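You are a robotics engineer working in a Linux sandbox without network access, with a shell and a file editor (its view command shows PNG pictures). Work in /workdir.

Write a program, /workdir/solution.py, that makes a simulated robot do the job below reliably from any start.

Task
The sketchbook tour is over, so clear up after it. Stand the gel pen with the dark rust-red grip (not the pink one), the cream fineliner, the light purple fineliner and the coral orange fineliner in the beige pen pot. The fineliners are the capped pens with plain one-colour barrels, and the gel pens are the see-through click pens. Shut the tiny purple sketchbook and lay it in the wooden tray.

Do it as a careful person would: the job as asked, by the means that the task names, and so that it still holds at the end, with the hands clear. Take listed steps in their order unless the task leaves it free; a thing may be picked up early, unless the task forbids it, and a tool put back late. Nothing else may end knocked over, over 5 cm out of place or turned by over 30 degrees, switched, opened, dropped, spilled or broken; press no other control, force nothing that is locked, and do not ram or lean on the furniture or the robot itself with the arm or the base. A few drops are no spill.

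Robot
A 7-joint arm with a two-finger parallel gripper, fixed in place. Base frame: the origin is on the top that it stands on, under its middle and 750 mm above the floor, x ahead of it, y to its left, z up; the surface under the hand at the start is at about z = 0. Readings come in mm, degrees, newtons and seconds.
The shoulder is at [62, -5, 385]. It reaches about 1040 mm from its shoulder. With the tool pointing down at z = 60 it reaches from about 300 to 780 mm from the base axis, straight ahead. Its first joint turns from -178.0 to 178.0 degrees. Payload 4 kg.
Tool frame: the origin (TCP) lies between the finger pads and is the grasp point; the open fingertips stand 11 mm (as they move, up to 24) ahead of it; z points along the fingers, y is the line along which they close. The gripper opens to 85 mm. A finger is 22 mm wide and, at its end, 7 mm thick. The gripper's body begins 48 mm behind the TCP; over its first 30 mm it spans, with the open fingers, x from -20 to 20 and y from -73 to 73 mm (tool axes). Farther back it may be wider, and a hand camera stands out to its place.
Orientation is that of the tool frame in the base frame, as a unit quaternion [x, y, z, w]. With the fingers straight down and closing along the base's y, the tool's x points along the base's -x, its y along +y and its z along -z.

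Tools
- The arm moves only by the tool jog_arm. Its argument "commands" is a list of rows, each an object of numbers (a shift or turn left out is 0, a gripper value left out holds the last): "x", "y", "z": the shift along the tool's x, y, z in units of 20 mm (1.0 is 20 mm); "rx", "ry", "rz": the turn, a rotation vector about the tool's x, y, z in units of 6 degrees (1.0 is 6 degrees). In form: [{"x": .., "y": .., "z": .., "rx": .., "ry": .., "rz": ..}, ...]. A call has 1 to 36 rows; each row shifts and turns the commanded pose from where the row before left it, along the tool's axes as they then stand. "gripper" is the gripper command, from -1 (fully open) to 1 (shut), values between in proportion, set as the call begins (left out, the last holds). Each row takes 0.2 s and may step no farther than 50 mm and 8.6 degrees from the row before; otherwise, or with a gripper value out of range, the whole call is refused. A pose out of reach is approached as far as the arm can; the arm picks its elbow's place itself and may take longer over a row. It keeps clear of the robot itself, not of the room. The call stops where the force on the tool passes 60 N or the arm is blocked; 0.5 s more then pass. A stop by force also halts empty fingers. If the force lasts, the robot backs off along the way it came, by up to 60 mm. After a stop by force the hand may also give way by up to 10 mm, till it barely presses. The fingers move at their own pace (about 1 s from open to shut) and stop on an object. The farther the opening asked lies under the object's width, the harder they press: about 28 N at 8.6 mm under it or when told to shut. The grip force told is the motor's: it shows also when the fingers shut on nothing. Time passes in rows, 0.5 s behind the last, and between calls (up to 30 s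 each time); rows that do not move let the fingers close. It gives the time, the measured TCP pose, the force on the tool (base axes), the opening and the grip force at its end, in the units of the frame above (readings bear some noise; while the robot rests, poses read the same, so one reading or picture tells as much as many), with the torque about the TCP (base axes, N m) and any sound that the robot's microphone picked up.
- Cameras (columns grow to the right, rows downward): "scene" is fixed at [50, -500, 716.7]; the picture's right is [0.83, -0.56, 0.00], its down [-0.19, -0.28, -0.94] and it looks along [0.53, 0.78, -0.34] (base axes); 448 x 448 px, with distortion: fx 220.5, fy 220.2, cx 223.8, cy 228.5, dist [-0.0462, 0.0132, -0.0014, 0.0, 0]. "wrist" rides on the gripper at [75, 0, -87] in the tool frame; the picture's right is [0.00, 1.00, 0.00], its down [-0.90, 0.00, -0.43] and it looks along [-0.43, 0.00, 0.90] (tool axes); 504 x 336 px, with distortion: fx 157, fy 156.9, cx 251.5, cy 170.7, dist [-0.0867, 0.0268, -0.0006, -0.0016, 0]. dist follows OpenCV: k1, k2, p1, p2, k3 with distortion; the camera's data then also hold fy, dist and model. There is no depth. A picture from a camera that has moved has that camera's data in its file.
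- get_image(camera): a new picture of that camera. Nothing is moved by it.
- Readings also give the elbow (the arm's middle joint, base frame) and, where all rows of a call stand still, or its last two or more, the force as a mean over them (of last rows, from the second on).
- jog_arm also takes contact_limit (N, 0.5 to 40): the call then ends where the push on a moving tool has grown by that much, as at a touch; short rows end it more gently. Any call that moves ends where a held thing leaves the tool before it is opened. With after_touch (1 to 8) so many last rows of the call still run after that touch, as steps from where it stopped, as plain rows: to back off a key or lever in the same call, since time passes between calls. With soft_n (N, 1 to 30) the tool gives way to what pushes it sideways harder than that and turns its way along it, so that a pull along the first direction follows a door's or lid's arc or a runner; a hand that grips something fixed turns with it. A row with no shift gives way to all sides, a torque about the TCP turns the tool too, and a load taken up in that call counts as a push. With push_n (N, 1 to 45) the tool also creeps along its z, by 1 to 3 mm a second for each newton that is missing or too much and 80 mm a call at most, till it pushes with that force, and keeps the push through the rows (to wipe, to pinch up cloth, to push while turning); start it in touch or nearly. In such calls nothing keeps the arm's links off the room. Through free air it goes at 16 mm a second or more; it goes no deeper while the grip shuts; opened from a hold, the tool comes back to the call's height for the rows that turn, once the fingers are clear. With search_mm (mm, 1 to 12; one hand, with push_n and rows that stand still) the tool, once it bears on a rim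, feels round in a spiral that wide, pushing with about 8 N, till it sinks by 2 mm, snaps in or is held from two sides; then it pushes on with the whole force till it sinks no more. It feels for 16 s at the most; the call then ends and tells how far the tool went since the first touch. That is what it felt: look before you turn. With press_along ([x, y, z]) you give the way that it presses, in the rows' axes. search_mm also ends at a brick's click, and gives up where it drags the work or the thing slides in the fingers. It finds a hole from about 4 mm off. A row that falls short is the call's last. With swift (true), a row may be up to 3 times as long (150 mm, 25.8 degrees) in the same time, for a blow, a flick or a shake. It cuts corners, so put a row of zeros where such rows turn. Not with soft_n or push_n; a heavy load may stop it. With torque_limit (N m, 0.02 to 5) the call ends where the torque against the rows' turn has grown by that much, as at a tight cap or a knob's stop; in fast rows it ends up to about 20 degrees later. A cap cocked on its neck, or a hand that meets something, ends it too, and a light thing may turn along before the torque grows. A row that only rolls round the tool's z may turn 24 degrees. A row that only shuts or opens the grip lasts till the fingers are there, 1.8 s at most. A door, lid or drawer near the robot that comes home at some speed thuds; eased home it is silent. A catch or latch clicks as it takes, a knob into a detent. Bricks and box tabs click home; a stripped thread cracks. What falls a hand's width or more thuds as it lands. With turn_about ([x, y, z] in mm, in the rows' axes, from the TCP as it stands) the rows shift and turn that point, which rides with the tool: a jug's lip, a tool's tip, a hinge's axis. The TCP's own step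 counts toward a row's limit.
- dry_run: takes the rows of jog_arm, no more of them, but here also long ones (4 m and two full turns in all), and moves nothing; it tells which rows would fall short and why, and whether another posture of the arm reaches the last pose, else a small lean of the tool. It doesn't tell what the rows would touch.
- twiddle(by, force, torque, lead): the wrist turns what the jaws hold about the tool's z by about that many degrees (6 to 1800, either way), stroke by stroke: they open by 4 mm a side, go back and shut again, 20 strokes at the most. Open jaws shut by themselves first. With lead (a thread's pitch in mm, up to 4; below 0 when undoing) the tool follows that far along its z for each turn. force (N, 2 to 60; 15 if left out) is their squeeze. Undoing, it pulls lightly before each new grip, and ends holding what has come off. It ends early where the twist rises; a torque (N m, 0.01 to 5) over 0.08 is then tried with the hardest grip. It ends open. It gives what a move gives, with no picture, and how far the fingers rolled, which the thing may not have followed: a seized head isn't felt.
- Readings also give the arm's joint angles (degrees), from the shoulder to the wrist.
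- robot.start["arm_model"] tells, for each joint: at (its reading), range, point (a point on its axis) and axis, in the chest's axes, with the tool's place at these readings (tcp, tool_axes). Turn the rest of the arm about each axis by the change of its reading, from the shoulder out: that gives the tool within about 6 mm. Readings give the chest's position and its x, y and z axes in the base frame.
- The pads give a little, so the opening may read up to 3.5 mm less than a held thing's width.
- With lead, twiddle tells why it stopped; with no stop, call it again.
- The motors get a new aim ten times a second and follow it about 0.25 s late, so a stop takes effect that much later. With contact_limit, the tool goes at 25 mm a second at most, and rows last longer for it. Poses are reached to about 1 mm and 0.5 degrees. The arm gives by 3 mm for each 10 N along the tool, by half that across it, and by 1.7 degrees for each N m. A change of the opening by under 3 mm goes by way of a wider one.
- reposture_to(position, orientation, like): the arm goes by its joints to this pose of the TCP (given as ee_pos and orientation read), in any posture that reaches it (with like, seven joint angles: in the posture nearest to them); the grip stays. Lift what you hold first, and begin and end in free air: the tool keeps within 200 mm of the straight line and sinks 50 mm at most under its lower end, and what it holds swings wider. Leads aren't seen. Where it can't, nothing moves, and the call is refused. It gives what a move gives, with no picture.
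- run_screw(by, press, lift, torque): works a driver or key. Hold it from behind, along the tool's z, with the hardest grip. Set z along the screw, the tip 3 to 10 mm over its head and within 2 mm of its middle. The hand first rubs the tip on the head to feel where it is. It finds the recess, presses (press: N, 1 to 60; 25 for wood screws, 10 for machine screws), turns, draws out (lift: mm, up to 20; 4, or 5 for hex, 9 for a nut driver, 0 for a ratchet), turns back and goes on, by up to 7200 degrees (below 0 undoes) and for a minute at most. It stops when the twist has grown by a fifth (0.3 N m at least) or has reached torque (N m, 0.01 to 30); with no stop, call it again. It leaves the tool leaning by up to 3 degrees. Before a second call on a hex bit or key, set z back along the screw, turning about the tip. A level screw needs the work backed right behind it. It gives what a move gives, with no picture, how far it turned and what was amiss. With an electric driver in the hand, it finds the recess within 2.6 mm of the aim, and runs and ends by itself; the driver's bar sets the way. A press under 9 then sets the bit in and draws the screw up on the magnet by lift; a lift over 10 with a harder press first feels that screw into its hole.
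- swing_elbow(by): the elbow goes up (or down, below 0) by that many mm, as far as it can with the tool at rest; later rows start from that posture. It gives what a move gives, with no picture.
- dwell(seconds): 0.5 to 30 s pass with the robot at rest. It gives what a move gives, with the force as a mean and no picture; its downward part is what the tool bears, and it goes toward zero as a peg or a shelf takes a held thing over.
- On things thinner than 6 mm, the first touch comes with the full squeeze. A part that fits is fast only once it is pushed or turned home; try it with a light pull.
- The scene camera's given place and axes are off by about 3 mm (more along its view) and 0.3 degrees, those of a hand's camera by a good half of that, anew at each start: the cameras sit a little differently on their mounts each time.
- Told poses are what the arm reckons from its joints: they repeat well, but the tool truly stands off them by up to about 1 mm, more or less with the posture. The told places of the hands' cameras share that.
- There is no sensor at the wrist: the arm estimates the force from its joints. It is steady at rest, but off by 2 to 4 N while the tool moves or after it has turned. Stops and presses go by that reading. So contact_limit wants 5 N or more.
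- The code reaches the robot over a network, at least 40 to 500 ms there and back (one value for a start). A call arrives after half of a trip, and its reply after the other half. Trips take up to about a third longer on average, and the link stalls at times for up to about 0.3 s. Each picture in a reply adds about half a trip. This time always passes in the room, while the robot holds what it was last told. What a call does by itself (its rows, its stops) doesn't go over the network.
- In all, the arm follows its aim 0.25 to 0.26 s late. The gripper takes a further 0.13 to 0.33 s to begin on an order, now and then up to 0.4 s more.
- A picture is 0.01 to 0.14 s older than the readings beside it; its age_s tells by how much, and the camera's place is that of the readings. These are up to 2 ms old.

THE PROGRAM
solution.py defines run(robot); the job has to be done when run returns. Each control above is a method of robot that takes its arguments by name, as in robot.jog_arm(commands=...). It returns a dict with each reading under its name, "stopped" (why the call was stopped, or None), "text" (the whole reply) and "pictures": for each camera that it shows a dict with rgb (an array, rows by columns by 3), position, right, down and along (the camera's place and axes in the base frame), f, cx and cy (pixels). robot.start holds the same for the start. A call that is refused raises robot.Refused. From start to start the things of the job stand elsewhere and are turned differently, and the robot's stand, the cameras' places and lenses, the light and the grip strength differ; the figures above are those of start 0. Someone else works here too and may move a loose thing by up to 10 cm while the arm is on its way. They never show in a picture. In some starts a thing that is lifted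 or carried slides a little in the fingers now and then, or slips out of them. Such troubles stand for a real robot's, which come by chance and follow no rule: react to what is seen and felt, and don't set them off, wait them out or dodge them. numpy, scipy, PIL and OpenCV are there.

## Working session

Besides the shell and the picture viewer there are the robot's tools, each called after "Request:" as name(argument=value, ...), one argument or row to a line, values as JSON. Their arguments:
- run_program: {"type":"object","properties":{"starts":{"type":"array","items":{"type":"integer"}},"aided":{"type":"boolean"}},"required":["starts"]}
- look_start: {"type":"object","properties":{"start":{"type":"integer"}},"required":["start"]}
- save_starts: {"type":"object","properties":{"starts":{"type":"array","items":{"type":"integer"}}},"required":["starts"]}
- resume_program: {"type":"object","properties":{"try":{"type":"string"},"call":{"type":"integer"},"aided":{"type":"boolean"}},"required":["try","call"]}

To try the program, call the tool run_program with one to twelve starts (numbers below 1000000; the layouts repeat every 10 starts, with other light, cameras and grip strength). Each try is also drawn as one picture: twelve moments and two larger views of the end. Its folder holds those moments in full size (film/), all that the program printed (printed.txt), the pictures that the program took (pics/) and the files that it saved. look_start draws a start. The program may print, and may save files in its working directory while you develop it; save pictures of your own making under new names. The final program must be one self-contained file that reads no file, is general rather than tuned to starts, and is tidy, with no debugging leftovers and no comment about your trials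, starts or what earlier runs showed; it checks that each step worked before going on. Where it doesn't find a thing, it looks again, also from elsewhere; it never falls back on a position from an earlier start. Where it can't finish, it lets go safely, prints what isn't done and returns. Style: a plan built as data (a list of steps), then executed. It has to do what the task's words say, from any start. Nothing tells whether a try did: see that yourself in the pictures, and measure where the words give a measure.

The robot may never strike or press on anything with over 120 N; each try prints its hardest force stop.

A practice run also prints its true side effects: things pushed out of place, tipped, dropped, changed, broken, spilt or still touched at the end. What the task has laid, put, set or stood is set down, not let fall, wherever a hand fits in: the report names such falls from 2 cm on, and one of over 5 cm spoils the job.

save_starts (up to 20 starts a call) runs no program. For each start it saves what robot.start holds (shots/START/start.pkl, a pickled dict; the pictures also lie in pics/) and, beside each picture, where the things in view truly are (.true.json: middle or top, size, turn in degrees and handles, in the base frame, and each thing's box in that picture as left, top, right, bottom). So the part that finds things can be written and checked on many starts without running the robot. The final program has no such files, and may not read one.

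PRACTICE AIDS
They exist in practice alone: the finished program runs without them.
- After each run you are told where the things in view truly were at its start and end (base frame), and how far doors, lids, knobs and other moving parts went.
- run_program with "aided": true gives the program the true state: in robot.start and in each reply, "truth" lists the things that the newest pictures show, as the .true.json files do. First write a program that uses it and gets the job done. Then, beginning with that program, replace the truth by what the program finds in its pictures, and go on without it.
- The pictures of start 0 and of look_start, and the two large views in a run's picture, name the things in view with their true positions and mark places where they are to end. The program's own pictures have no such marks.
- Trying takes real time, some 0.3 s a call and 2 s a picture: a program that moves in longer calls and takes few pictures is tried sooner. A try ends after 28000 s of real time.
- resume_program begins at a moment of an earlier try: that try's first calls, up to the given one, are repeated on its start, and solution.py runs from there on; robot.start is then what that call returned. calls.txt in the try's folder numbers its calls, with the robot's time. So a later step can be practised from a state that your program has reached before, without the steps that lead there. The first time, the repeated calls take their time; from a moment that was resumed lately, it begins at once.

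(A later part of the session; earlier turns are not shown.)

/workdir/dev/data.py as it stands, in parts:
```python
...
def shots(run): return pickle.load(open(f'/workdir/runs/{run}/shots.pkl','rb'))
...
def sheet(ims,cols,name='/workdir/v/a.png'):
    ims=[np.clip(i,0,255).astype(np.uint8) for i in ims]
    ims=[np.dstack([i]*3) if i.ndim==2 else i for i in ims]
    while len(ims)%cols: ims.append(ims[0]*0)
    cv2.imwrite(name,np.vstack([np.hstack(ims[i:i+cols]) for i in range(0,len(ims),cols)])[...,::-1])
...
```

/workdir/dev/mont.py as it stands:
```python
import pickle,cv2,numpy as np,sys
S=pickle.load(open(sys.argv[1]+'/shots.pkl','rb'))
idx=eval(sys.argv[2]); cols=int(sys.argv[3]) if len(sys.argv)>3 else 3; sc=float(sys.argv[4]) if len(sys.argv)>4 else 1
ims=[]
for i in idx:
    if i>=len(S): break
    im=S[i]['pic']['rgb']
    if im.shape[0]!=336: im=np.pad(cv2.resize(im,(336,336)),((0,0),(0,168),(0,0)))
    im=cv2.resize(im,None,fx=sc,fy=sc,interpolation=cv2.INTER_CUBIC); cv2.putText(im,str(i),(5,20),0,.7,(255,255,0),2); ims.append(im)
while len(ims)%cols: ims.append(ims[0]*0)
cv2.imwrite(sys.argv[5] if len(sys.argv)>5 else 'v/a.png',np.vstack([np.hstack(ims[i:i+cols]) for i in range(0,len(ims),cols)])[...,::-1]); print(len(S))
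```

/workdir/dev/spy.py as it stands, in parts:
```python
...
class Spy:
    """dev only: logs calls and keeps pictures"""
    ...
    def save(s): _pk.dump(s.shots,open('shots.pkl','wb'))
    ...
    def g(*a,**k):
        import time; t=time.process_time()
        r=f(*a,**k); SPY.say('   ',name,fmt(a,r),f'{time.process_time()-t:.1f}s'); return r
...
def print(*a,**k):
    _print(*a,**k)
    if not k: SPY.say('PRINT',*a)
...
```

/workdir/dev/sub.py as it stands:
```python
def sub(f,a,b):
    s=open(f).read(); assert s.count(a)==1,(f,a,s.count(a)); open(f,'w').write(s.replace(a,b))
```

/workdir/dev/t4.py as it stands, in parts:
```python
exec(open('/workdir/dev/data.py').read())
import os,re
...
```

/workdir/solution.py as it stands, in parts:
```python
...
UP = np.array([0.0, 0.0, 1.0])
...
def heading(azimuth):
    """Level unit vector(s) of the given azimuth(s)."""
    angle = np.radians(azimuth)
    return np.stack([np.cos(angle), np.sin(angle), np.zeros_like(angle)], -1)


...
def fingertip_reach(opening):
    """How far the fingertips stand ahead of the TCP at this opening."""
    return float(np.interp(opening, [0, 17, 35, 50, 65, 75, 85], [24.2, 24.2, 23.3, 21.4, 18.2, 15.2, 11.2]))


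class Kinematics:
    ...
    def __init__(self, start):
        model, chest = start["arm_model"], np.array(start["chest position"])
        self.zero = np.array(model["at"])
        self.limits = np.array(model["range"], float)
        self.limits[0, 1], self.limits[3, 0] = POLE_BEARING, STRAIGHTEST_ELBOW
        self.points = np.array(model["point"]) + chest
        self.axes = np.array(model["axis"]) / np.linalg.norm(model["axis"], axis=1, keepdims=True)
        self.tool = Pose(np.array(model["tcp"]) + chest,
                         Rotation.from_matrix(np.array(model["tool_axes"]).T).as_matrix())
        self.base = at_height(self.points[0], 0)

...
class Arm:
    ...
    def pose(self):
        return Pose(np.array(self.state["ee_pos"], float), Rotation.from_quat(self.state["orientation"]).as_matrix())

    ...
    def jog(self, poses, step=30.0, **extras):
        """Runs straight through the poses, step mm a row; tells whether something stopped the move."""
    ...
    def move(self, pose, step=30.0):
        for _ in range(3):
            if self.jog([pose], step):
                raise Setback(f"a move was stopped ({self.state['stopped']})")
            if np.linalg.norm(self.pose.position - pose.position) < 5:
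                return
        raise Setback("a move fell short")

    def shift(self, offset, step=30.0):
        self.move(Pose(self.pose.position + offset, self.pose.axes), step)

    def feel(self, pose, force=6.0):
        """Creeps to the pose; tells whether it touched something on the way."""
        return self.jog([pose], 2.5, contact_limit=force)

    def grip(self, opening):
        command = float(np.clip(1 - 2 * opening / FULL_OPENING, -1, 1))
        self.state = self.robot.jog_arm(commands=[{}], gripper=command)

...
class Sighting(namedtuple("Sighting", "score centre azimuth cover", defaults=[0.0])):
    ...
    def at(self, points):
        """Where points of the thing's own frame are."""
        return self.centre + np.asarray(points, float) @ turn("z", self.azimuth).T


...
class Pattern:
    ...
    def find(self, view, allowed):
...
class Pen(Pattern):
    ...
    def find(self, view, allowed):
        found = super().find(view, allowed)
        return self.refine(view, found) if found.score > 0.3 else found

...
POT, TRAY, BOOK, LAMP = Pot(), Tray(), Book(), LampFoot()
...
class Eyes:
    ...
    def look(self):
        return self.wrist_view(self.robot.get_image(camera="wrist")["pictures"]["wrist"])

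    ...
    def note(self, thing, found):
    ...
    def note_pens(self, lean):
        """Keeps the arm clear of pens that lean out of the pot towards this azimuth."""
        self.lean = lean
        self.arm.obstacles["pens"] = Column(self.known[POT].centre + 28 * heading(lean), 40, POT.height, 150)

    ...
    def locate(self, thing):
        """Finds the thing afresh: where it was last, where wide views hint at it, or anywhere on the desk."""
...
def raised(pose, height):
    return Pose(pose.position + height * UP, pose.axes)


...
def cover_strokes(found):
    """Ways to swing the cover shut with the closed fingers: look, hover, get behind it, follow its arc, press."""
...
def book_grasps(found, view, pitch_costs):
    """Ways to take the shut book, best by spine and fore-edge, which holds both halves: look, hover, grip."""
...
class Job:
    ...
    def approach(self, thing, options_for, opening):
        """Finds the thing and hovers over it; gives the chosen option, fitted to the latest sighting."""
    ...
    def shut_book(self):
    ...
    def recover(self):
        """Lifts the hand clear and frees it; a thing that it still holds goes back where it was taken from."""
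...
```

View /workdir/v/a.png

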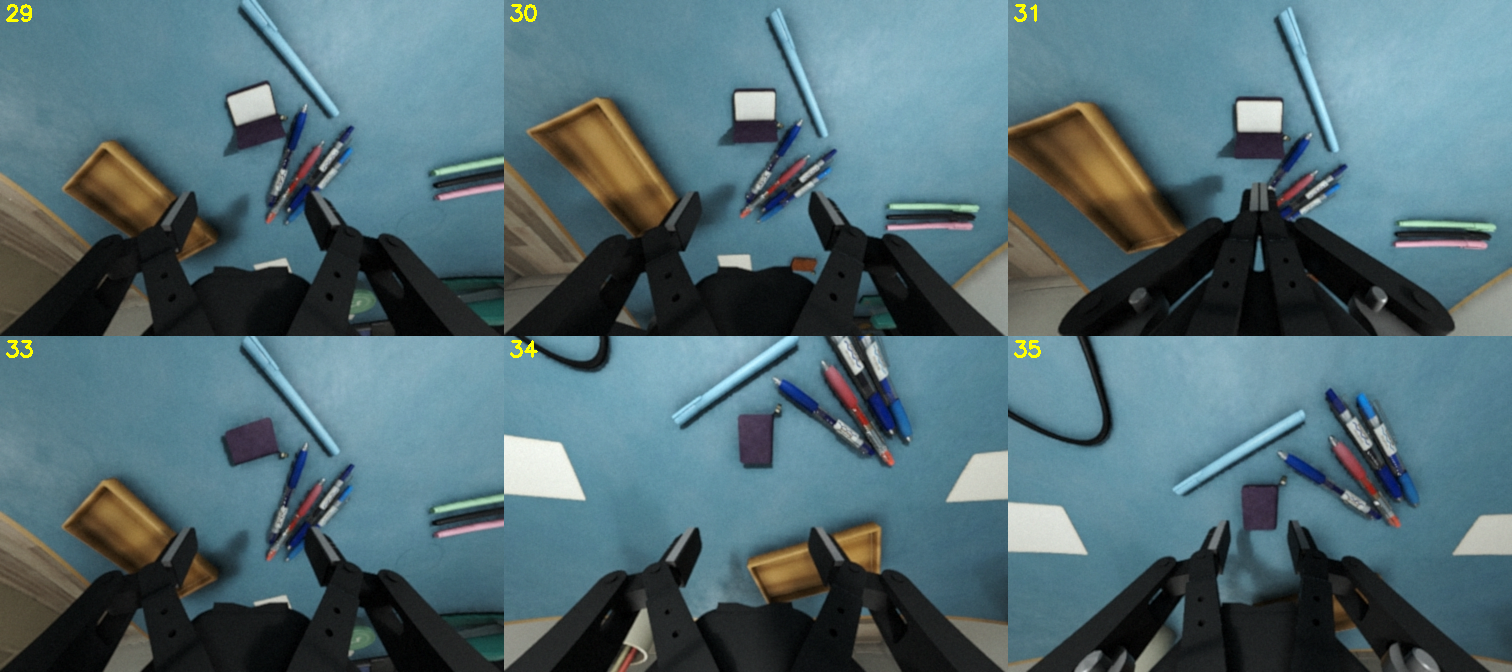

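```bash
cd /workdir; grep -n "" runs/010_start102/calls.txt | awk '{print}' | sed -n '150,200p' | cut -c1-110 | head -60; ls dev
```

```text
150:150 297.8 s get_image
151:151 301.6 s reposture_to
152:152 301.7 s get_image
153:153 304.3 s jog_arm
154:154 305.4 s jog_arm
155:155 305.5 s get_image
156:156 306.3 s jog_arm
157:157 309.2 s jog_arm
158:158 310.0 s jog_arm
159:159 311.4 s jog_arm
160:160 312.3 s jog_arm
161:161 313.5 s jog_arm
162:162 315.6 s reposture_to
163:163 316.9 s jog_arm
164:164 318.3 s jog_arm
165:165 319.1 s jog_arm
166:166 320.9 s jog_arm
167:167 322.0 s get_image
168:168 327.6 s reposture_to
169:169 327.6 s get_image
170:170 331.9 s reposture_to
171:171 332.0 s get_image
172:172 337.6 s reposture_to
173:173 337.6 s get_image
174:174 340.0 s jog_arm
175:175 341.1 s jog_arm
176:176 341.2 s get_image
177:177 342.1 s jog_arm
178:178 344.9 s jog_arm
179:179 345.6 s jog_arm
180:180 346.8 s jog_arm
181:181 347.8 s jog_arm
182:182 348.9 s jog_arm
183:183 351.8 s reposture_to
184:184 351.9 s get_image
185:185 354.0 s jog_arm
186:186 354.0 s get_image
187:187 355.3 s jog_arm
188:188 357.9 s jog_arm
189:189 359.1 s jog_arm
190:190 360.7 s jog_arm
191:191 362.2 s jog_arm
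192:192 364.1 s reposture_to
193:193 364.2 s get_image
194:194 366.7 s reposture_to
195:195 366.8 s get_image
196:196 368.8 s reposture_to
197:197 368.9 s get_image
198:198 372.0 s reposture_to
199:199 372.1 s get_image
200:200 374.8 s jog_arm
E.pkl
ana.py
base0.py
book.py
collect.py
data.py
exp1.py
exp2.py
kin0.py
mont.py
moved.py
spy.py
sub.py
t1.py
t2.py
t3.py
t4.py
```

```bash
cd /workdir; sed -n '122,134p' runs/010_start102/calls.txt; 
cat > dev/exp3.py <<'E'
def run(robot):
    global SPY
    st=dict(robot.jog_arm(commands=[{}]))
    st['pictures']={c:robot.get_image(camera=c)['pictures'][c] for c in('scene','wrist')}
    st['arm_model']=robot.start.get('arm_model',MODEL)
    class R:
        start=st
        def __getattr__(s,n): return getattr(robot,n)
    SPY=Spy(R()); job=Job(SPY); arm,eyes=job.arm,job.eyes
    def cover():
        r=SPY.get_image(camera='wrist'); T={t['name']:t for t in r['truth']}
        c,b=T.get('tiny sketchbook cover'),T.get('tiny sketchbook')
        rel=lambda t:(arm.pose.axes.T@(np.array(t)-arm.pose.position))
        return (f"{c['now']:.0f}deg piv z{rel(c['pivot'])[2]:.0f} c z{rel(c['centre'])[2]:.0f}" if c else '-')+(f" tilt{b['tilt']}" if b else '')+f" w{arm.opening}"
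    eyes.locate(POT); eyes.note_pens(0); eyes.locate(BOOK)
    for cross,off,clear,under in VARIANTS:
        out=[cross,off,clear,under]
        try:
            job.shut_book()
            o=job.approach(BOOK,lambda f,v:[o for o in book_grasps(f._replace(centre=f.at([-off,0,0])),v,{0:0}) if (o.detail[0]<45)==cross],48 if cross else 63)
            (g,),(w,_)=o.poses,o.detail
            arm.grip(w+10)
            arm.move(raised(g,20)); arm.feel(raised(g,-8)); out.append(round(arm.pose.position[2]-g.position[2],1))
            arm.shift((clear+fingertip_reach(w-1)-fingertip_reach(w+10))*UP); arm.grip(max(0,w-under)); p=arm.pose
            out+=[round(p.position[2]-fingertip_reach(arm.opening),1),arm.state['wrist_force'][2],cover()]
            arm.shift(15*UP,8); arm.shift(10*UP); out.append(cover())
            for k in range(3): arm.shift([60,0,0]); arm.shift([-60,0,0])
            robot.dwell(seconds=8); arm.shift([0,0,0]); out.append(cover())
            arm.feel(raised(p,-3)); arm.grip(w+10); arm.shift(70*UP); arm.grip(85); out.append(cover()[:6])
        except Setback as e:
            out.append(str(e)[:70]); job.recover()
        print(*out,sep=' | ')
    SPY.save()
E
python - <<'E'
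import pickle
st=pickle.load(open('/workdir/shots/0/start.pkl','rb'))
open('/workdir/dev/model.py','w').write('MODEL='+repr(st['arm_model'])+'\n')
E
(cat src/*.py dev/spy.py dev/model.py; echo "VARIANTS=[(True,0,-0.3,4.5),(True,0,-1.2,60),(True,0,0.5,60),(True,0,1.5,60),(False,8,-0.3,60),(False,8,1.5,60),(False,8,3,60),(False,0,-0.3,60),(False,0,1.5,60),(False,0,3,60)]"; cat dev/exp3.py) > solution.py
```

```text
122 242.3 s jog_arm
123 248.1 s jog_arm
124 250.3 s jog_arm
125 251.8 s jog_arm
126 254.0 s jog_arm
127 255.7 s reposture_to
128 255.8 s get_image
129 259.0 s reposture_to
130 259.2 s get_image
131 265.3 s reposture_to
132 265.4 s get_image
133 268.6 s jog_arm
134 269.8 s jog_arm
```

Request:
resume_program(
  try="010_start102",
  call=114,
  aided=true,
)

```text
start 102: the program ran to its end; ended at 511 s after 192 calls; force stops 0; side effects: none; picture: runs/011_start102/film.png
truly, at the start (base frame, mm): gel pen middle [531.0, 134.0, 6.0], turned -97.0 degrees; pen pot middle [520.0, 629.0, 44.0], turned 127.0 degrees; fineliner pen middle [696.0, 312.0, 5.0], turned -168.0 degrees; fineliner pen middle [674.0, 295.0, 5.0], turned -179.0 degrees; fineliner pen middle [663.0, 332.0, 5.0], turned 0.0 degrees; tiny sketchbook cover middle [560.0, 270.0, 18.0], turned to 115.0 degrees (shut 0.0, open 180.0); wooden display tray middle [373.0, 355.0, 9.0], turned 66.0 degrees; tin lid middle [354.0, -85.0, 26.0], turned -125.0 degrees; stapler lever middle [492.0, -266.0, 35.0], turned to -9.0 degrees (shut -9.0, open 0.0); round tin middle [354.0, -85.0, 14.0], turned -125.0 degrees; tiny notebook cover middle [438.0, 10.0, 7.0], turned to -0.0 degrees (shut 0.0, open 180.0); embosser lever middle [402.0, -360.0, 54.0], turned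 to -14.0 degrees (shut -14.0, open 0.0); stapler middle [495.0, -269.0, 17.0], turned -135.0 degrees; eraser middle [262.0, -148.0, 6.0], turned -65.0 degrees
truly, at the end (base frame, mm): gel pen middle [521.0, 636.0, 58.0], turned -18.0 degrees; pen pot middle [520.0, 629.0, 44.0], turned 127.0 degrees; fineliner pen middle [509.0, 648.0, 73.0], turned 1.0 degrees; fineliner pen middle [531.0, 651.0, 74.0], turned -4.0 degrees; fineliner pen middle [499.0, 644.0, 77.0], turned -2.0 degrees; tiny sketchbook cover middle [632.0, 299.0, 16.0], turned to -0.0 degrees (shut 0.0, open 180.0); tiny sketchbook middle [634.0, 298.0, 10.0], turned -127.0 degrees; wooden display tray middle [373.0, 355.0, 9.0], turned 66.0 degrees; pen cap middle [653.0, 320.0, 6.0], turned 164.0 degrees; fineliner pen middle [637.0, 269.0, 5.0], turned 164.0 degrees; cobalt gel pen middle [546.0, 222.0, 7.0], turned 106.0 degrees; gel pen middle [521.0, 194.0, 7.0], turned 93.0 degrees; navy gel pen middle [543.0, 173.0, 6.0], turned -89.0 degrees; navy pen button middle [611.0, 176.0, 5.0], slid to -0.0 (shut 0.0, open 6.0); sky pen button middle [590.0, 159.0, 5.0], slid to -0.0 (shut 0.0, open 6.0); light gel pen middle [521.0, 159.0, 6.0], turned -91.0 degrees
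truly, parts that move: tiny sketchbook cover turns from 0 (shut) to 180 (open) degrees: 115 at the start, -0 to 115 on the way, -0 at the end; stapler lever turns from -9 (shut) to 0 (open) degrees: -9 at the start, -9 to -9 on the way, -9 at the end; tiny notebook cover turns from 0 (shut) to 180 (open) degrees: -0 at the start, -0 to -0 on the way, -0 at the end; embosser lever turns from -14 (shut) to 0 (open) degrees: -14 at the start, -14 to -14 on the way, -14 at the end; fourteenth tiny sketchbook leaf turns from 0 (shut) to 180 (open) degrees: -0 at the start, -0 to -0 on the way, -0 at the end; lamp arm turns from 0 (shut) to 50 (open) degrees: -0 at the start, -0 to -0 on the way, -0 at the end; rust pen button slides from 0 (shut) to 6 (open) mm: -0 at the start, -0 to -0 on the way, -0 at the end; tiny sketchbook charm turns from -70 (shut) to 70 (open) degrees: 0 at the start, -70 to 1 on the way, -70 at the end
True | 0 | -0.3 | 4.5 | -0.3 | 0.0 | 1.8 | 0deg piv z18 c z13 tilt0 w37.7 | 2deg piv z19 c z15 tilt1 w36.7 | a move was stopped (stopped in row 2: the held thing left the tool; th
True | 0 | -1.2 | 60 | the cover is still open
True | 0 | 0.5 | 60 | the cover is still open
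True | 0 | 1.5 | 60 | the cover is still open
False | 8 | -0.3 | 60 | the cover is still open
False | 8 | 1.5 | 60 | the cover is still open
False | 8 | 3 | 60 | the cover is still open
False | 0 | -0.3 | 60 | the cover is still open
False | 0 | 1.5 | 60 | the cover is still open
False | 0 | 3 | 60 | the cover is still open
```

```bash
cd /workdir; sed -i 's/arm.shift(\[60,0,0\]); arm.shift(\[-60,0,0\])/arm.shift([-30,52,0]); arm.shift([30,-52,0])/' dev/exp3.py
(cat src/*.py dev/spy.py dev/model.py; echo "VARIANTS=[(False,8,-0.3,60),(False,8,1.5,60),(False,8,3,60),(True,0,-1.2,60),(True,0,0.5,60),(True,0,1.5,60),(False,0,-0.3,60),(False,0,1.5,60),(False,0,3,60)]"; cat dev/exp3.py) > solution.py
```

```text
(no output)
```

Request:
resume_program(
  try="010_start102",
  call=114,
  aided=true,
)

```text
start 102: the program ran to its end; ended at 799 s after 401 calls; force stops 0; side effects: none; picture: runs/012_start102/film.png
truly, at the start (base frame, mm): gel pen middle [531.0, 134.0, 6.0], turned -97.0 degrees; pen pot middle [520.0, 629.0, 44.0], turned 127.0 degrees; fineliner pen middle [696.0, 312.0, 5.0], turned -168.0 degrees; fineliner pen middle [674.0, 295.0, 5.0], turned -179.0 degrees; fineliner pen middle [663.0, 332.0, 5.0], turned 0.0 degrees; tiny sketchbook cover middle [560.0, 270.0, 18.0], turned to 115.0 degrees (shut 0.0, open 180.0); wooden display tray middle [373.0, 355.0, 9.0], turned 66.0 degrees; tin lid middle [354.0, -85.0, 26.0], turned -125.0 degrees; stapler lever middle [492.0, -266.0, 35.0], turned to -9.0 degrees (shut -9.0, open 0.0); round tin middle [354.0, -85.0, 14.0], turned -125.0 degrees; tiny notebook cover middle [438.0, 10.0, 7.0], turned to -0.0 degrees (shut 0.0, open 180.0); embosser lever middle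 [402.0, -360.0, 54.0], turned to -14.0 degrees (shut -14.0, open 0.0); stapler middle [495.0, -269.0, 17.0], turned -135.0 degrees; eraser middle [262.0, -148.0, 6.0], turned -65.0 degrees
truly, at the end (base frame, mm): gel pen middle [521.0, 636.0, 58.0], turned -18.0 degrees; pen pot middle [520.0, 629.0, 44.0], turned 127.0 degrees; fineliner pen middle [509.0, 648.0, 73.0], turned 1.0 degrees; fineliner pen middle [531.0, 651.0, 74.0], turned -4.0 degrees; fineliner pen middle [499.0, 644.0, 77.0], turned -2.0 degrees; tiny sketchbook cover middle [545.0, 349.0, 10.0], turned to 0.1 degrees (shut 0.0, open 180.0); tiny sketchbook middle [545.0, 348.0, 3.0], turned -139.0 degrees; wooden display tray middle [373.0, 355.0, 9.0], turned 66.0 degrees; tiny sketchbook charm middle [548.0, 311.0, 5.0], turned to -0.0 degrees (shut -70.0, open 70.0); pen cap middle [648.0, 319.0, 6.0], turned 165.0 degrees; fineliner pen middle [634.0, 268.0, 5.0], turned 165.0 degrees; cobalt gel pen middle [546.0, 222.0, 7.0], turned 106.0 degrees; gel pen middle [521.0, 194.0, 7.0], turned 93.0 degrees; navy gel pen middle [543.0, 173.0, 6.0], turned -89.0 degrees; navy pen button middle [611.0, 176.0, 5.0], slid to -0.0 (shut 0.0, open 6.0); light gel pen middle [521.0, 159.0, 6.0], turned -91.0 degrees
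truly, parts that move: tiny sketchbook cover turns from 0 (shut) to 180 (open) degrees: 115 at the start, -0 to 115 on the way, 0.1 at the end; stapler lever turns from -9 (shut) to 0 (open) degrees: -9 at the start, -9 to -9 on the way, -9 at the end; tiny notebook cover turns from 0 (shut) to 180 (open) degrees: -0 at the start, -0 to -0 on the way, -0 at the end; embosser lever turns from -14 (shut) to 0 (open) degrees: -14 at the start, -14 to -14 on the way, -14 at the end; fourteenth tiny sketchbook leaf turns from 0 (shut) to 180 (open) degrees: -0 at the start, -0 to 0.3 on the way, -0 at the end; rust pen button slides from 0 (shut) to 6 (open) mm: -0 at the start, -0 to -0 on the way, -0 at the end; tiny sketchbook charm turns from -70 (shut) to 70 (open) degrees: 0 at the start, -70 to 7.6 on the way, -0 at the end; sky pen button slides from 0 (shut) to 6 (open) mm: -0 at the start, -0 to -0 on the way, -0 at the end
False | 8 | -0.3 | 60 | -0.4 | -0.1 | 1.0 | 0deg piv z16 c z11 tilt1 w49.6 | 0deg piv z16 c z11 tilt1 w49.6 | 1deg piv z16 c z11 tilt1 w49.6 | 2deg p
False | 8 | 1.5 | 60 | -0.5 | 0.6 | -2.7 | -0deg piv z17 c z12 tilt0 w49.6 | 0deg piv z16 c z13 tilt0 w49.6 | 1deg piv z17 c z13 tilt0 w49.6 | 1deg p
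False | 8 | 3 | 60 | -0.7 | 1.6 | -0.5 | 0deg piv z18 c z13 tilt0 w50.7 | 0deg piv z17 c z13 tilt0 w50.7 | 0deg piv z16 c z13 tilt4 w49.6 | -0deg 
True | 0 | -1.2 | 60 | -0.5 | 1.1 | 6.5 | 1deg piv z19 c z14 tilt1 w36.7 | 2deg piv z19 c z15 tilt1 w36.7 | a move was stopped (stopped in row 3: the held thing left the tool; th
True | 0 | 0.5 | 60 | -0.5 | 0.7 | 0.7 | 1deg piv z19 c z13 tilt4 w36.7 | 1deg piv z18 c z14 tilt4 w36.7 | 1deg piv z18 c z13 tilt4 w36.7 | 0deg p
True | 0 | 1.5 | 60 | -0.4 | 1.5 | -0.6 | -0deg piv z19 c z15 tilt0 w37.1 | -0deg piv z19 c z15 tilt0 w37.1 | -0deg piv z19 c z15 tilt0 w37.1 | 0deg p
False | 0 | -0.3 | 60 | -0.5 | -0.3 | 1.1 | 0deg piv z16 c z12 tilt0 w49.3 | 0deg piv z16 c z12 tilt0 w49.3 | 0deg piv z16 c z12 tilt0 w49.3 | 1deg p
False | 0 | 1.5 | 60 | -0.6 | 0.5 | -3.0 | 0deg piv z17 c z12 tilt0 w49.3 | 0deg piv z16 c z12 tilt0 w49.3 | 0deg piv z16 c z12 tilt0 w49.3 | 0deg p
False | 0 | 3 | 60 | -0.5 | 1.9 | -1.5 | 0deg piv z18 c z14 tilt0 w49.3 | 50deg piv z17 c z13 tilt50 w49.3 | 46deg piv z18 c z14 tilt46 w49.3 | 0deg p
```

```bash
cd /workdir; python - <<'E'
exec(open('dev/sub.py').read())
f='dev/exp3.py'
sub(f,"for cross,off,clear,under in VARIANTS:\n        out=[cross,off,clear,under]","for pitch,off,clear in VARIANTS:\n        out=[pitch,off,clear]; cross=False; under=60")
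sub(f,"v,{0:0}) if (o.detail[0]<45)==cross]","v,{pitch:0}) if (o.detail[0]<45)==cross and o.poses[0].axes[:,0]@heading(f.azimuth)>0.5]")
sub(f,"arm.shift(15*UP,8); arm.shift(10*UP); out.append(cover())","arm.shift(15*UP,8); arm.shift(15*UP)")
E
(cat src/*.py dev/spy.py dev/model.py; echo "VARIANTS=[(0,8,4.5),(0,10,4.5),(0,10,6),(0,12,0),(0,12,4.5),(0,6,4.5),(15,9,0),(15,9,3),(-15,9,0),(-15,9,3),(28,9,0),(28,9,2)]"; cat dev/exp3.py) > solution.py
```

```text
(no output)
```

Request:
resume_program(
  try="010_start102",
  call=114,
  aided=true,
)

```text
start 102: the program ran to its end; ended at 1048 s after 512 calls; force stops 0; side effects: none; picture: runs/013_start102/film.png
truly, at the start (base frame, mm): gel pen middle [531.0, 134.0, 6.0], turned -97.0 degrees; pen pot middle [520.0, 629.0, 44.0], turned 127.0 degrees; fineliner pen middle [696.0, 312.0, 5.0], turned -168.0 degrees; fineliner pen middle [674.0, 295.0, 5.0], turned -179.0 degrees; fineliner pen middle [663.0, 332.0, 5.0], turned 0.0 degrees; tiny sketchbook cover middle [560.0, 270.0, 18.0], turned to 115.0 degrees (shut 0.0, open 180.0); wooden display tray middle [373.0, 355.0, 9.0], turned 66.0 degrees; tin lid middle [354.0, -85.0, 26.0], turned -125.0 degrees; stapler lever middle [492.0, -266.0, 35.0], turned to -9.0 degrees (shut -9.0, open 0.0); round tin middle [354.0, -85.0, 14.0], turned -125.0 degrees; tiny notebook cover middle [438.0, 10.0, 7.0], turned to -0.0 degrees (shut 0.0, open 180.0); embosser lever middle [402.0, -360.0, 54.0], turned to -14.0 degrees (shut -14.0, open 0.0); stapler middle [495.0, -269.0, 17.0], turned -135.0 degrees; eraser middle [262.0, -148.0, 6.0], turned -65.0 degrees
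truly, at the end (base frame, mm): gel pen middle [521.0, 636.0, 58.0], turned -18.0 degrees; pen pot middle [520.0, 629.0, 44.0], turned 127.0 degrees; fineliner pen middle [509.0, 648.0, 73.0], turned 1.0 degrees; fineliner pen middle [531.0, 651.0, 74.0], turned -4.0 degrees; fineliner pen middle [499.0, 644.0, 77.0], turned -2.0 degrees; tiny sketchbook cover middle [564.0, 308.0, 9.0], turned to 0.0 degrees (shut 0.0, open 180.0); tiny sketchbook middle [564.0, 308.0, 3.0], turned -133.0 degrees; wooden display tray middle [373.0, 355.0, 9.0], turned 66.0 degrees; cobalt gel pen middle [546.0, 222.0, 7.0], turned 106.0 degrees; fineliner pen middle [634.0, 268.0, 5.0], turned 165.0 degrees; pen cap middle [648.0, 319.0, 6.0], turned 165.0 degrees; gel pen middle [521.0, 194.0, 7.0], turned 93.0 degrees; navy gel pen middle [543.0, 173.0, 6.0], turned -89.0 degrees; light gel pen middle [521.0, 159.0, 6.0], turned -91.0 degrees; watercolour card middle [757.0, 516.0, 0.0], turned -140.0 degrees; drawing card middle [329.0, 96.0, 0.0], turned -131.0 degrees
truly, parts that move: tiny sketchbook cover turns from 0 (shut) to 180 (open) degrees: 115 at the start, -0 to 115 on the way, 0 at the end; stapler lever turns from -9 (shut) to 0 (open) degrees: -9 at the start, -9 to -9 on the way, -9 at the end; tiny notebook cover turns from 0 (shut) to 180 (open) degrees: -0 at the start, -0 to -0 on the way, -0 at the end; embosser lever turns from -14 (shut) to 0 (open) degrees: -14 at the start, -14 to -14 on the way, -14 at the end; fourteenth tiny sketchbook leaf turns from 0 (shut) to 180 (open) degrees: -0 at the start, -0 to -0 on the way, -0 at the end; rust pen button slides from 0 (shut) to 6 (open) mm: -0 at the start, -0 to -0 on the way, -0 at the end; tiny sketchbook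 charm turns from -70 (shut) to 70 (open) degrees: 0 at the start, -7.7 to 22.6 on the way, 1.2 at the end; sky pen button slides from 0 (shut) to 6 (open) mm: -0 at the start, -0 to -0 on the way, -0 at the end
0 | 8 | 4.5 | -0.5 | 3.4 | -0.2 | -0deg piv z20 c z15 tilt1 w49.6 | 0deg piv z19 c z15 tilt0 w49.6 | 0deg p
0 | 10 | 4.5 | -0.6 | 3.8 | 0.7 | -0deg piv z21 c z13 tilt12 w50.0 | -0deg piv z21 c z13 tilt12 w50.0 | 1deg p
0 | 10 | 6 | -0.4 | 4.8 | -1.2 | -0deg piv z21 c z16 tilt0 w49.6 | -0deg piv z21 c z17 tilt0 w49.6 | -0deg 
0 | 12 | 0 | 7.0 | 7.9 | 2.3 | -0deg piv z24 c z18 tilt8 w50.0 | 63deg piv z25 c z18 w50.0 | -0deg 
0 | 12 | 4.5 | -0.5 | 4.4 | 1.8 | -0deg piv z21 c z16 tilt2 w50.7 | a move was stopped (stopped in row 1: the held thing left the tool; th
0 | 6 | 4.5 | -0.5 | 3.5 | -0.4 | 0deg piv z20 c z15 tilt0 w49.3 | 55deg piv z20 c z16 tilt55 w49.3 | 0deg p
15 | 9 | 0 | -0.6 | 2.2 | 1.6 | -0deg piv z16 c z16 tilt0 w51.3 | a move was stopped (stopped in row 1: the held thing left the tool; th
15 | 9 | 3 | -0.3 | 5.4 | 0.4 | -0deg piv z19 c z19 tilt1 w50.0 | -0deg piv z19 c z19 tilt1 w50.0 | 0deg p
-15 | 9 | 0 | -0.4 | 1.9 | 3.5 | -0deg piv z22 c z14 tilt0 w49.6 | 0deg piv z21 c z13 tilt0 w49.6 | 0deg p
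-15 | 9 | 3 | -0.6 | 3.6 | 0.6 | -0deg piv z23 c z15 tilt0 w49.6 | 57deg piv z24 c z16 tilt58 w49.6 | -0deg 
28 | 9 | 0 | -0.5 | 2.6 | 0.2 | 0deg piv z15 c z18 w51.3 | 0deg piv z15 c z19 w50.7 | 0deg p
28 | 9 | 2 | -0.5 | 4.0 | -0.8 | 0deg piv z18 c z21 w50.0 | -0deg piv z17 c z22 w50.0 | 0deg p
```

```bash
cd /workdir; for r in 013 012; do grep -B9 -A1 "held thing" runs/${r}_start102/log.txt | sed 's/ q \[.*\]//' | cut -c1-120; done; python dev/mont.py runs/013_start102 "[]+list(range(0,1))" 1 1; grep -n "shot" runs/013_start102/log.txt | wc -l; grep -A1 "'gripper': 1.0" runs/013_start102/log.txt | grep shot
```

```text
  shot 54 wrist
    stays tiny sketchbook True 0.0s
  jog {'gripper': -0.48} 550.2 [568.6, 280.3, 63.3] F [-0.3, 1.2, 0.0] w 63.2  
  jog  551.0 [569.4, 280.4, 39.2] F [-0.1, -0.3, -0.4] w 63.2  
  jog {'contact_limit': 6.0} 553.9 [569.2, 280.2, 18.1] F [-0.6, 0.7, 1.2] w 63.2 stopped in row 12: the force on the to
  jog  554.7 [570.0, 280.7, 24.9] F [0.5, -0.9, -0.3] w 63.2  
  jog {'gripper': 1.0} 557.0 [569.5, 280.3, 25.7] F [0.6, 1.5, 1.8] w 50.7  
  shot 55 wrist
  jog  558.0 [569.2, 280.2, 39.6] F [-0.1, 0.1, -1.3] w 49.6  
  jog  559.2 [569.8, 281.1, 55.7] F [-0.4, -0.2, 0.1] w 0.0 stopped in row 1: the held thing left the tool; the commande
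  jog  560.7 [570.2, 281.2, 170.8] F [-0.6, -0.2, -0.1] w 0.0  
--
  shot 72 wrist
    stays tiny sketchbook True 0.0s
  jog {'gripper': -0.48} 671.2 [556.9, 295.7, 66.0] F [-1.1, -1.4, 0.5] w 63.2  
  jog  672.0 [557.5, 295.9, 41.8] F [-0.3, 0.6, 0.7] w 63.2  
  jog {'contact_limit': 6.0} 674.8 [556.6, 295.5, 20.2] F [-0.4, 0.0, 1.5] w 63.2 stopped in row 11: the force on the to
  jog  675.6 [556.5, 295.6, 22.3] F [0.3, 0.0, 0.3] w 63.2  
  jog {'gripper': 1.0} 677.5 [557.0, 295.7, 23.3] F [0.7, -0.4, 1.6] w 51.3  
  shot 73 wrist
  jog  678.6 [556.8, 296.0, 37.7] F [1.0, 0.2, -0.5] w 42.8  {'heard': 'thud'}
  jog  679.6 [558.1, 295.4, 51.4] F [1.4, 0.3, 0.3] w 0.0 stopped in row 1: the held thing left the tool; the commanded 
  jog  681.1 [557.5, 295.6, 169.9] F [0.6, -0.8, 0.4] w 0.0  
  jog  474.7 [578.0, 291.1, 41.1] F [1.4, 0.4, -1.3] w 48.3  
  jog {'contact_limit': 6.0} 477.5 [578.7, 290.9, 21.2] F [-0.6, -0.5, 0.1] w 48.3 stopped in row 11: the force on the t
  jog  478.3 [578.7, 290.8, 21.2] F [-0.2, -1.0, 0.4] w 48.3  
  jog {'gripper': 1.0} 480.1 [578.7, 291.0, 24.2] F [-1.7, -1.0, 6.5] w 36.7  
  shot 48 wrist
  jog  481.1 [577.4, 290.2, 36.1] F [-0.4, -1.9, -0.7] w 36.7  
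  jog  481.9 [578.0, 290.7, 45.7] F [0.6, -2.0, -0.5] w 36.7  
  shot 49 wrist
  jog  483.2 [547.8, 342.2, 46.2] F [0.1, -1.4, -2.2] w 28.9  
  jog  484.2 [558.6, 324.0, 46.0] F [0.5, -2.3, -0.8] w 0.0 stopped in row 3: the held thing left the tool; the commande
  jog  485.8 [557.1, 325.8, 169.3] F [-0.4, -1.1, -1.5] w 0.0  
124
122
  shot 15 wrist
  shot 25 wrist
  shot 35 wrist
  shot 45 wrist
  shot 55 wrist
  shot 63 wrist
  shot 73 wrist
  shot 81 wrist
  shot 91 wrist
  shot 101 wrist
  shot 111 wrist
  shot 121 wrist
```

```bash
cd /workdir; python - <<'E'
exec(open('dev/data.py').read())
S=shots('013_start102')
ims=[]
for i in (15,16,45,55,72,73,81,91,111,112):
    im=cv2.resize(S[i]['pic']['rgb'][130:260,182:322],None,fx=2.6,fy=2.6,interpolation=cv2.INTER_CUBIC); im=(255*(im/255.)**0.6).astype(np.uint8); cv2.putText(im,str(i),(5,20),0,.7,(255,255,0),2); ims.append(im)
sheet(ims,5)
for i in (72,73):
  for t in S[i]['truth']:
    if 'tiny sk' in t['name']: print(i,{k:v for k,v in t.items() if k in('name','centre','pivot','now','yaw','tilt')})
  print(S[i]['p'],S[i]['R'])
E
```

```text
72 {'name': 'tiny sketchbook cover', 'centre': [564.0, 305.0, 9.0], 'pivot': [554.0, 292.0, 5.0], 'now': -0.0}
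72 {'name': 'tiny sketchbook', 'centre': [565.0, 304.0, 3.0], 'yaw': -129.0, 'tilt': 0}
72 {'name': 'fourteenth tiny sketchbook leaf', 'centre': [564.0, 304.0, 9.0], 'pivot': [554.0, 292.0, 5.0], 'now': -0.0}
72 {'name': 'tiny sketchbook charm', 'centre': [574.0, 268.0, 5.0], 'pivot': [573.0, 274.0, 5.0], 'now': 0.0}
[556.9 295.6  66. ] [[ 0.61  0.78  0.16]
 [ 0.75 -0.63  0.2 ]
 [ 0.26  0.   -0.97]]
73 {'name': 'tiny sketchbook cover', 'centre': [564.0, 304.0, 10.0], 'pivot': [553.0, 291.0, 5.0], 'now': -0.0}
73 {'name': 'tiny sketchbook', 'centre': [564.0, 304.0, 3.0], 'yaw': -131.0, 'tilt': 0}
73 {'name': 'fourteenth tiny sketchbook leaf', 'centre': [563.0, 303.0, 9.0], 'pivot': [553.0, 291.0, 5.0], 'now': -0.0}
[557.  295.7  23.3] [[ 0.61  0.78  0.16]
 [ 0.75 -0.63  0.21]
 [ 0.26 -0.   -0.96]]
```

View /workdir/v/a.png

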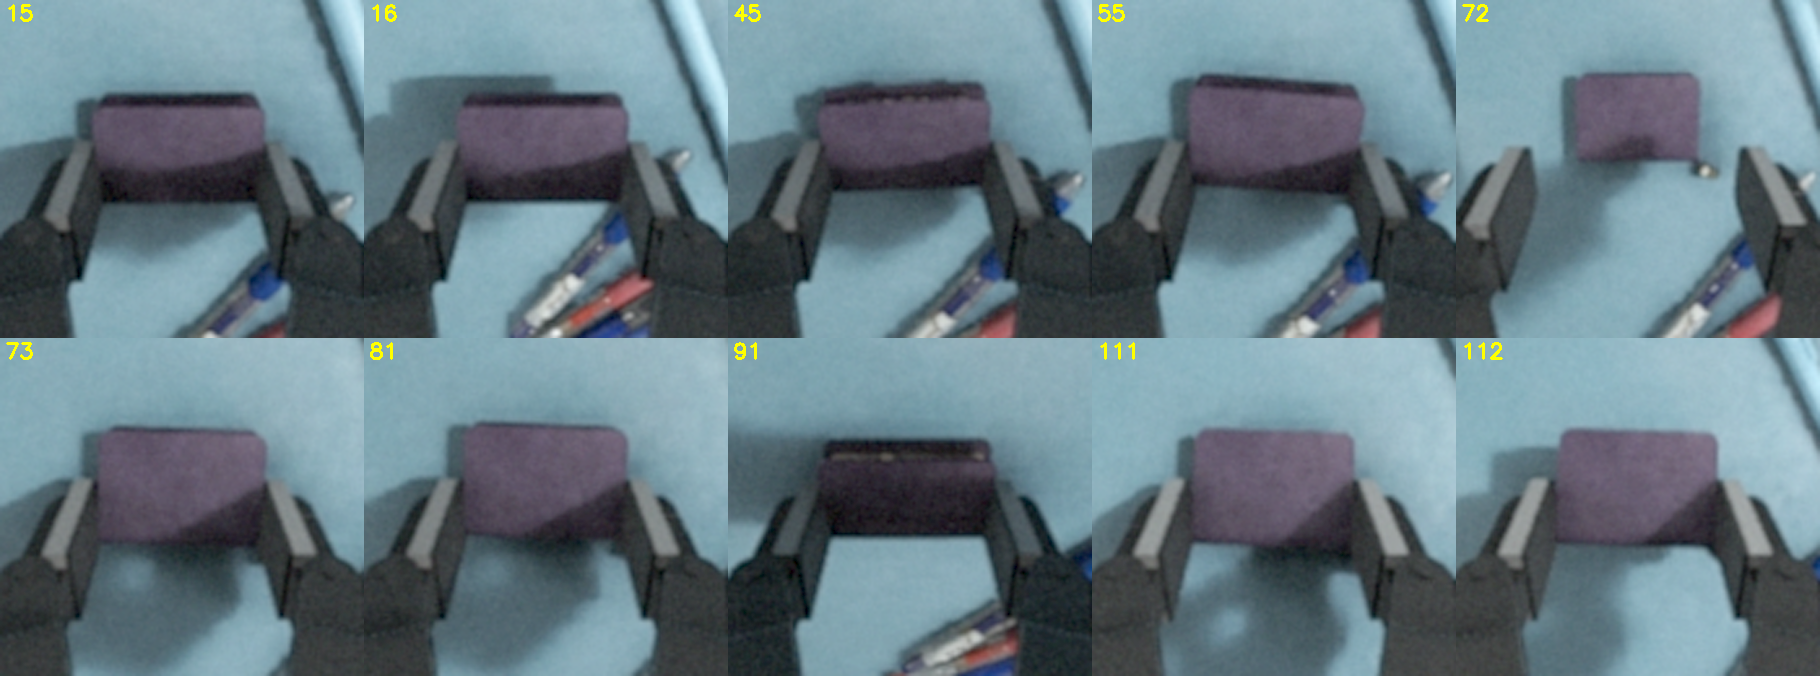

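```bash
cd /workdir; grep -n " 25[0-9]\.\| 26[0-5]\." runs/010_start101/calls.txt; sed -n '/STEP press/,$p' runs/010_start109/log.txt | head -14 | cut -c1-140
cat > dev/exp4.py <<'E'
def run(robot):
    global SPY
    st=dict(robot.jog_arm(commands=[{}]))
    st['pictures']={c:robot.get_image(camera=c)['pictures'][c] for c in('scene','wrist')}
    st['arm_model']=robot.start.get('arm_model',MODEL)
    class R:
        start=st
        def __getattr__(s,n): return getattr(robot,n)
    SPY=Spy(R()); job=Job(SPY); arm,eyes=job.arm,job.eyes
    def cover():
        r=SPY.get_image(camera='wrist'); T={t['name']:t for t in r['truth']}
        c=T.get('tiny sketchbook cover')
        return f"{c['now']:.0f}deg {c['pivot']}" if c else '-'
    eyes.note(BOOK,eyes.find(BOOK,eyes.look()))
    behind,*arc,home=job.approach(BOOK,lambda f,v:cover_strokes(f),0).poses
    arm.feel(behind); print(cover())
    arm.jog(arc[:2],STEP); print(cover())
    arm.jog(arc[2:],2.5,contact_limit=8); print(cover())
E
(cat src/*.py dev/spy.py dev/model.py; echo "STEP=13"; cat dev/exp4.py) > solution.py
```

```text
115:115 252.9 s reposture_to
116:116 256.1 s reposture_to
117:117 256.3 s get_image
118:118 260.4 s reposture_to
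119:119 260.7 s get_image
120:120 264.4 s jog_arm
121:121 265.8 s jog_arm
STEP press its cover home
    choose cost 59 None [ 36.  44.   0. 122. 151. -26. -28.] 0.2s
  rep  312.9 [283.1, 244.8, 85.6] F [-2.5, 4.0, -6.2] w 85.2 q [ 38  44   2 122 149 -27 -26]  
  shot 42 wrist
    find tiny sketchbook 0.92 [158.9 287.8   5. ] az 104.1 c 0 0.8s
    choose cost 60 None [ 62.  50.  20. 107. 145. -49.  -4.] 0.2s
  rep  316.3 [254.6, 311.3, 87.3] F [-4.2, 4.7, -7.9] w 85.2 q [ 62  50  20 107 145 -49  -3]  
  shot 43 wrist
    find tiny sketchbook 0.91 [159.2 287.1   5. ] az 104.6 c 0 0.9s
  jog {'gripper': 1.0} 319.6 [254.5, 311.1, 87.4] F [-4.2, 4.4, -7.9] w 0.0 q [ 62  50  20 107 145 -49  -3]  
  jog  321.1 [159.8, 277.6, 94.8] F [-3.0, 3.8, -7.1] w 0.0 q [ 68  44  16 123 139 -38  -2]  
  shot 44 wrist
    stays tiny sketchbook False 0.0s
  jog  323.1 [254.9, 312.8, 86.7] F [-4.4, 4.7, -7.9] w 0.0 q [ 62  50  20 106 145 -50  -3]  
```

Request:
resume_program(
  try="010_start101",
  call=117,
  aided=true,
)

```text
start 101: the program ran to its end; ended at 279 s after 17 calls; force stops 0; side effects: none; picture: runs/014_start101/film.png
truly, at the start (base frame, mm): gel pen middle [531.0, 134.0, 6.0], turned -97.0 degrees; pen pot middle [584.0, 598.0, 44.0], turned -86.0 degrees; fineliner pen middle [696.0, 312.0, 5.0], turned -168.0 degrees; fineliner pen middle [674.0, 295.0, 5.0], turned -179.0 degrees; fineliner pen middle [663.0, 332.0, 5.0], turned 0.0 degrees; tiny sketchbook cover middle [560.0, 270.0, 18.0], turned to 115.0 degrees (shut 0.0, open 180.0); wooden display tray middle [295.0, 268.0, 9.0], turned -97.0 degrees; tiny notebook cover middle [438.0, 10.0, 7.0], turned to -0.0 degrees (shut 0.0, open 180.0); fineliner pen middle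 [659.0, -65.0, 5.0], turned 47.0 degrees; fineliner pen middle [669.0, -43.0, 5.0], turned 46.0 degrees; fineliner pen middle [679.0, -22.0, 5.0], turned 44.0 degrees; light gel pen middle [521.0, 158.0, 6.0], turned -92.0 degrees; tin lid middle [354.0, -85.0, 26.0], turned -125.0 degrees; navy gel pen middle [543.0, 173.0, 6.0], turned -89.0 degrees; pen cap middle [708.0, -83.0, 6.0], turned 46.0 degrees; pen cap middle [717.0, -63.0, 6.0], turned 44.0 degrees
truly, at the end (base frame, mm): gel pen middle [588.0, 605.0, 58.0], turned -29.0 degrees; pen pot middle [584.0, 598.0, 44.0], turned -86.0 degrees; fineliner pen middle [599.0, 618.0, 76.0], turned -3.0 degrees; fineliner pen middle [566.0, 616.0, 75.0], turned -2.0 degrees; tiny sketchbook cover middle [579.0, 290.0, 16.0], turned to 23.6 degrees (shut 0.0, open 180.0); tiny sketchbook middle [581.0, 292.0, 3.0], turned -134.0 degrees; wooden display tray middle [295.0, 268.0, 9.0], turned -97.0 degrees; fourteenth tiny sketchbook leaf middle [581.0, 292.0, 9.0], turned to -0.0 degrees (shut 0.0, open 180.0); seventh tiny sketchbook leaf middle [581.0, 292.0, 5.0], turned to -0.0 degrees (shut 0.0, open 180.0); second tiny sketchbook leaf middle [581.0, 292.0, 3.0], turned to -0.0 degrees (shut 0.0, open 180.0); tiny sketchbook charm middle [587.0, 255.0, 5.0], turned to -0.0 degrees (shut -70.0, open 70.0); fineliner pen middle [634.0, 268.0, 5.0], turned 165.0 degrees; pen cap middle [648.0, 319.0, 6.0], turned 165.0 degrees; cobalt gel pen middle [546.0, 222.0, 7.0], turned 106.0 degrees; gel pen middle [521.0, 194.0, 7.0], turned 93.0 degrees; navy pen button middle [611.0, 176.0, 5.0], slid to -0.0 (shut 0.0, open 6.0)
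truly, parts that move: tiny sketchbook cover turns from 0 (shut) to 180 (open) degrees: 115 at the start, 23.6 to 115 on the way, 23.6 at the end; tiny notebook cover turns from 0 (shut) to 180 (open) degrees: -0 at the start, -0 to -0 on the way, -0 at the end; fourteenth tiny sketchbook leaf turns from 0 (shut) to 180 (open) degrees: -0 at the start, -0 to -0 on the way, -0 at the end; tiny sketchbook charm turns from -70 (shut) to 70 (open) degrees: 0 at the start, 0 to 0 on the way, -0 at the end; navy pen button slides from 0 (shut) to 6 (open) mm: -0 at the start, -0 to -0 on the way, -0 at the end; cobalt pen button slides from 0 (shut) to 6 (open) mm: -0 at the start, -0 to -0 on the way, -0 at the end; coral pen button slides from 0 (shut) to 6 (open) mm: -0 at the start, -0 to -0 on the way, -0 at the end; seventh tiny sketchbook leaf turns from 0 (shut) to 180 (open) degrees: -0 at the start, -0 to -0 on the way, -0 at the end
115deg [568.0, 278.0, 5.0]
52deg [570.0, 281.0, 5.0]
24deg [570.0, 281.0, 5.0]
```

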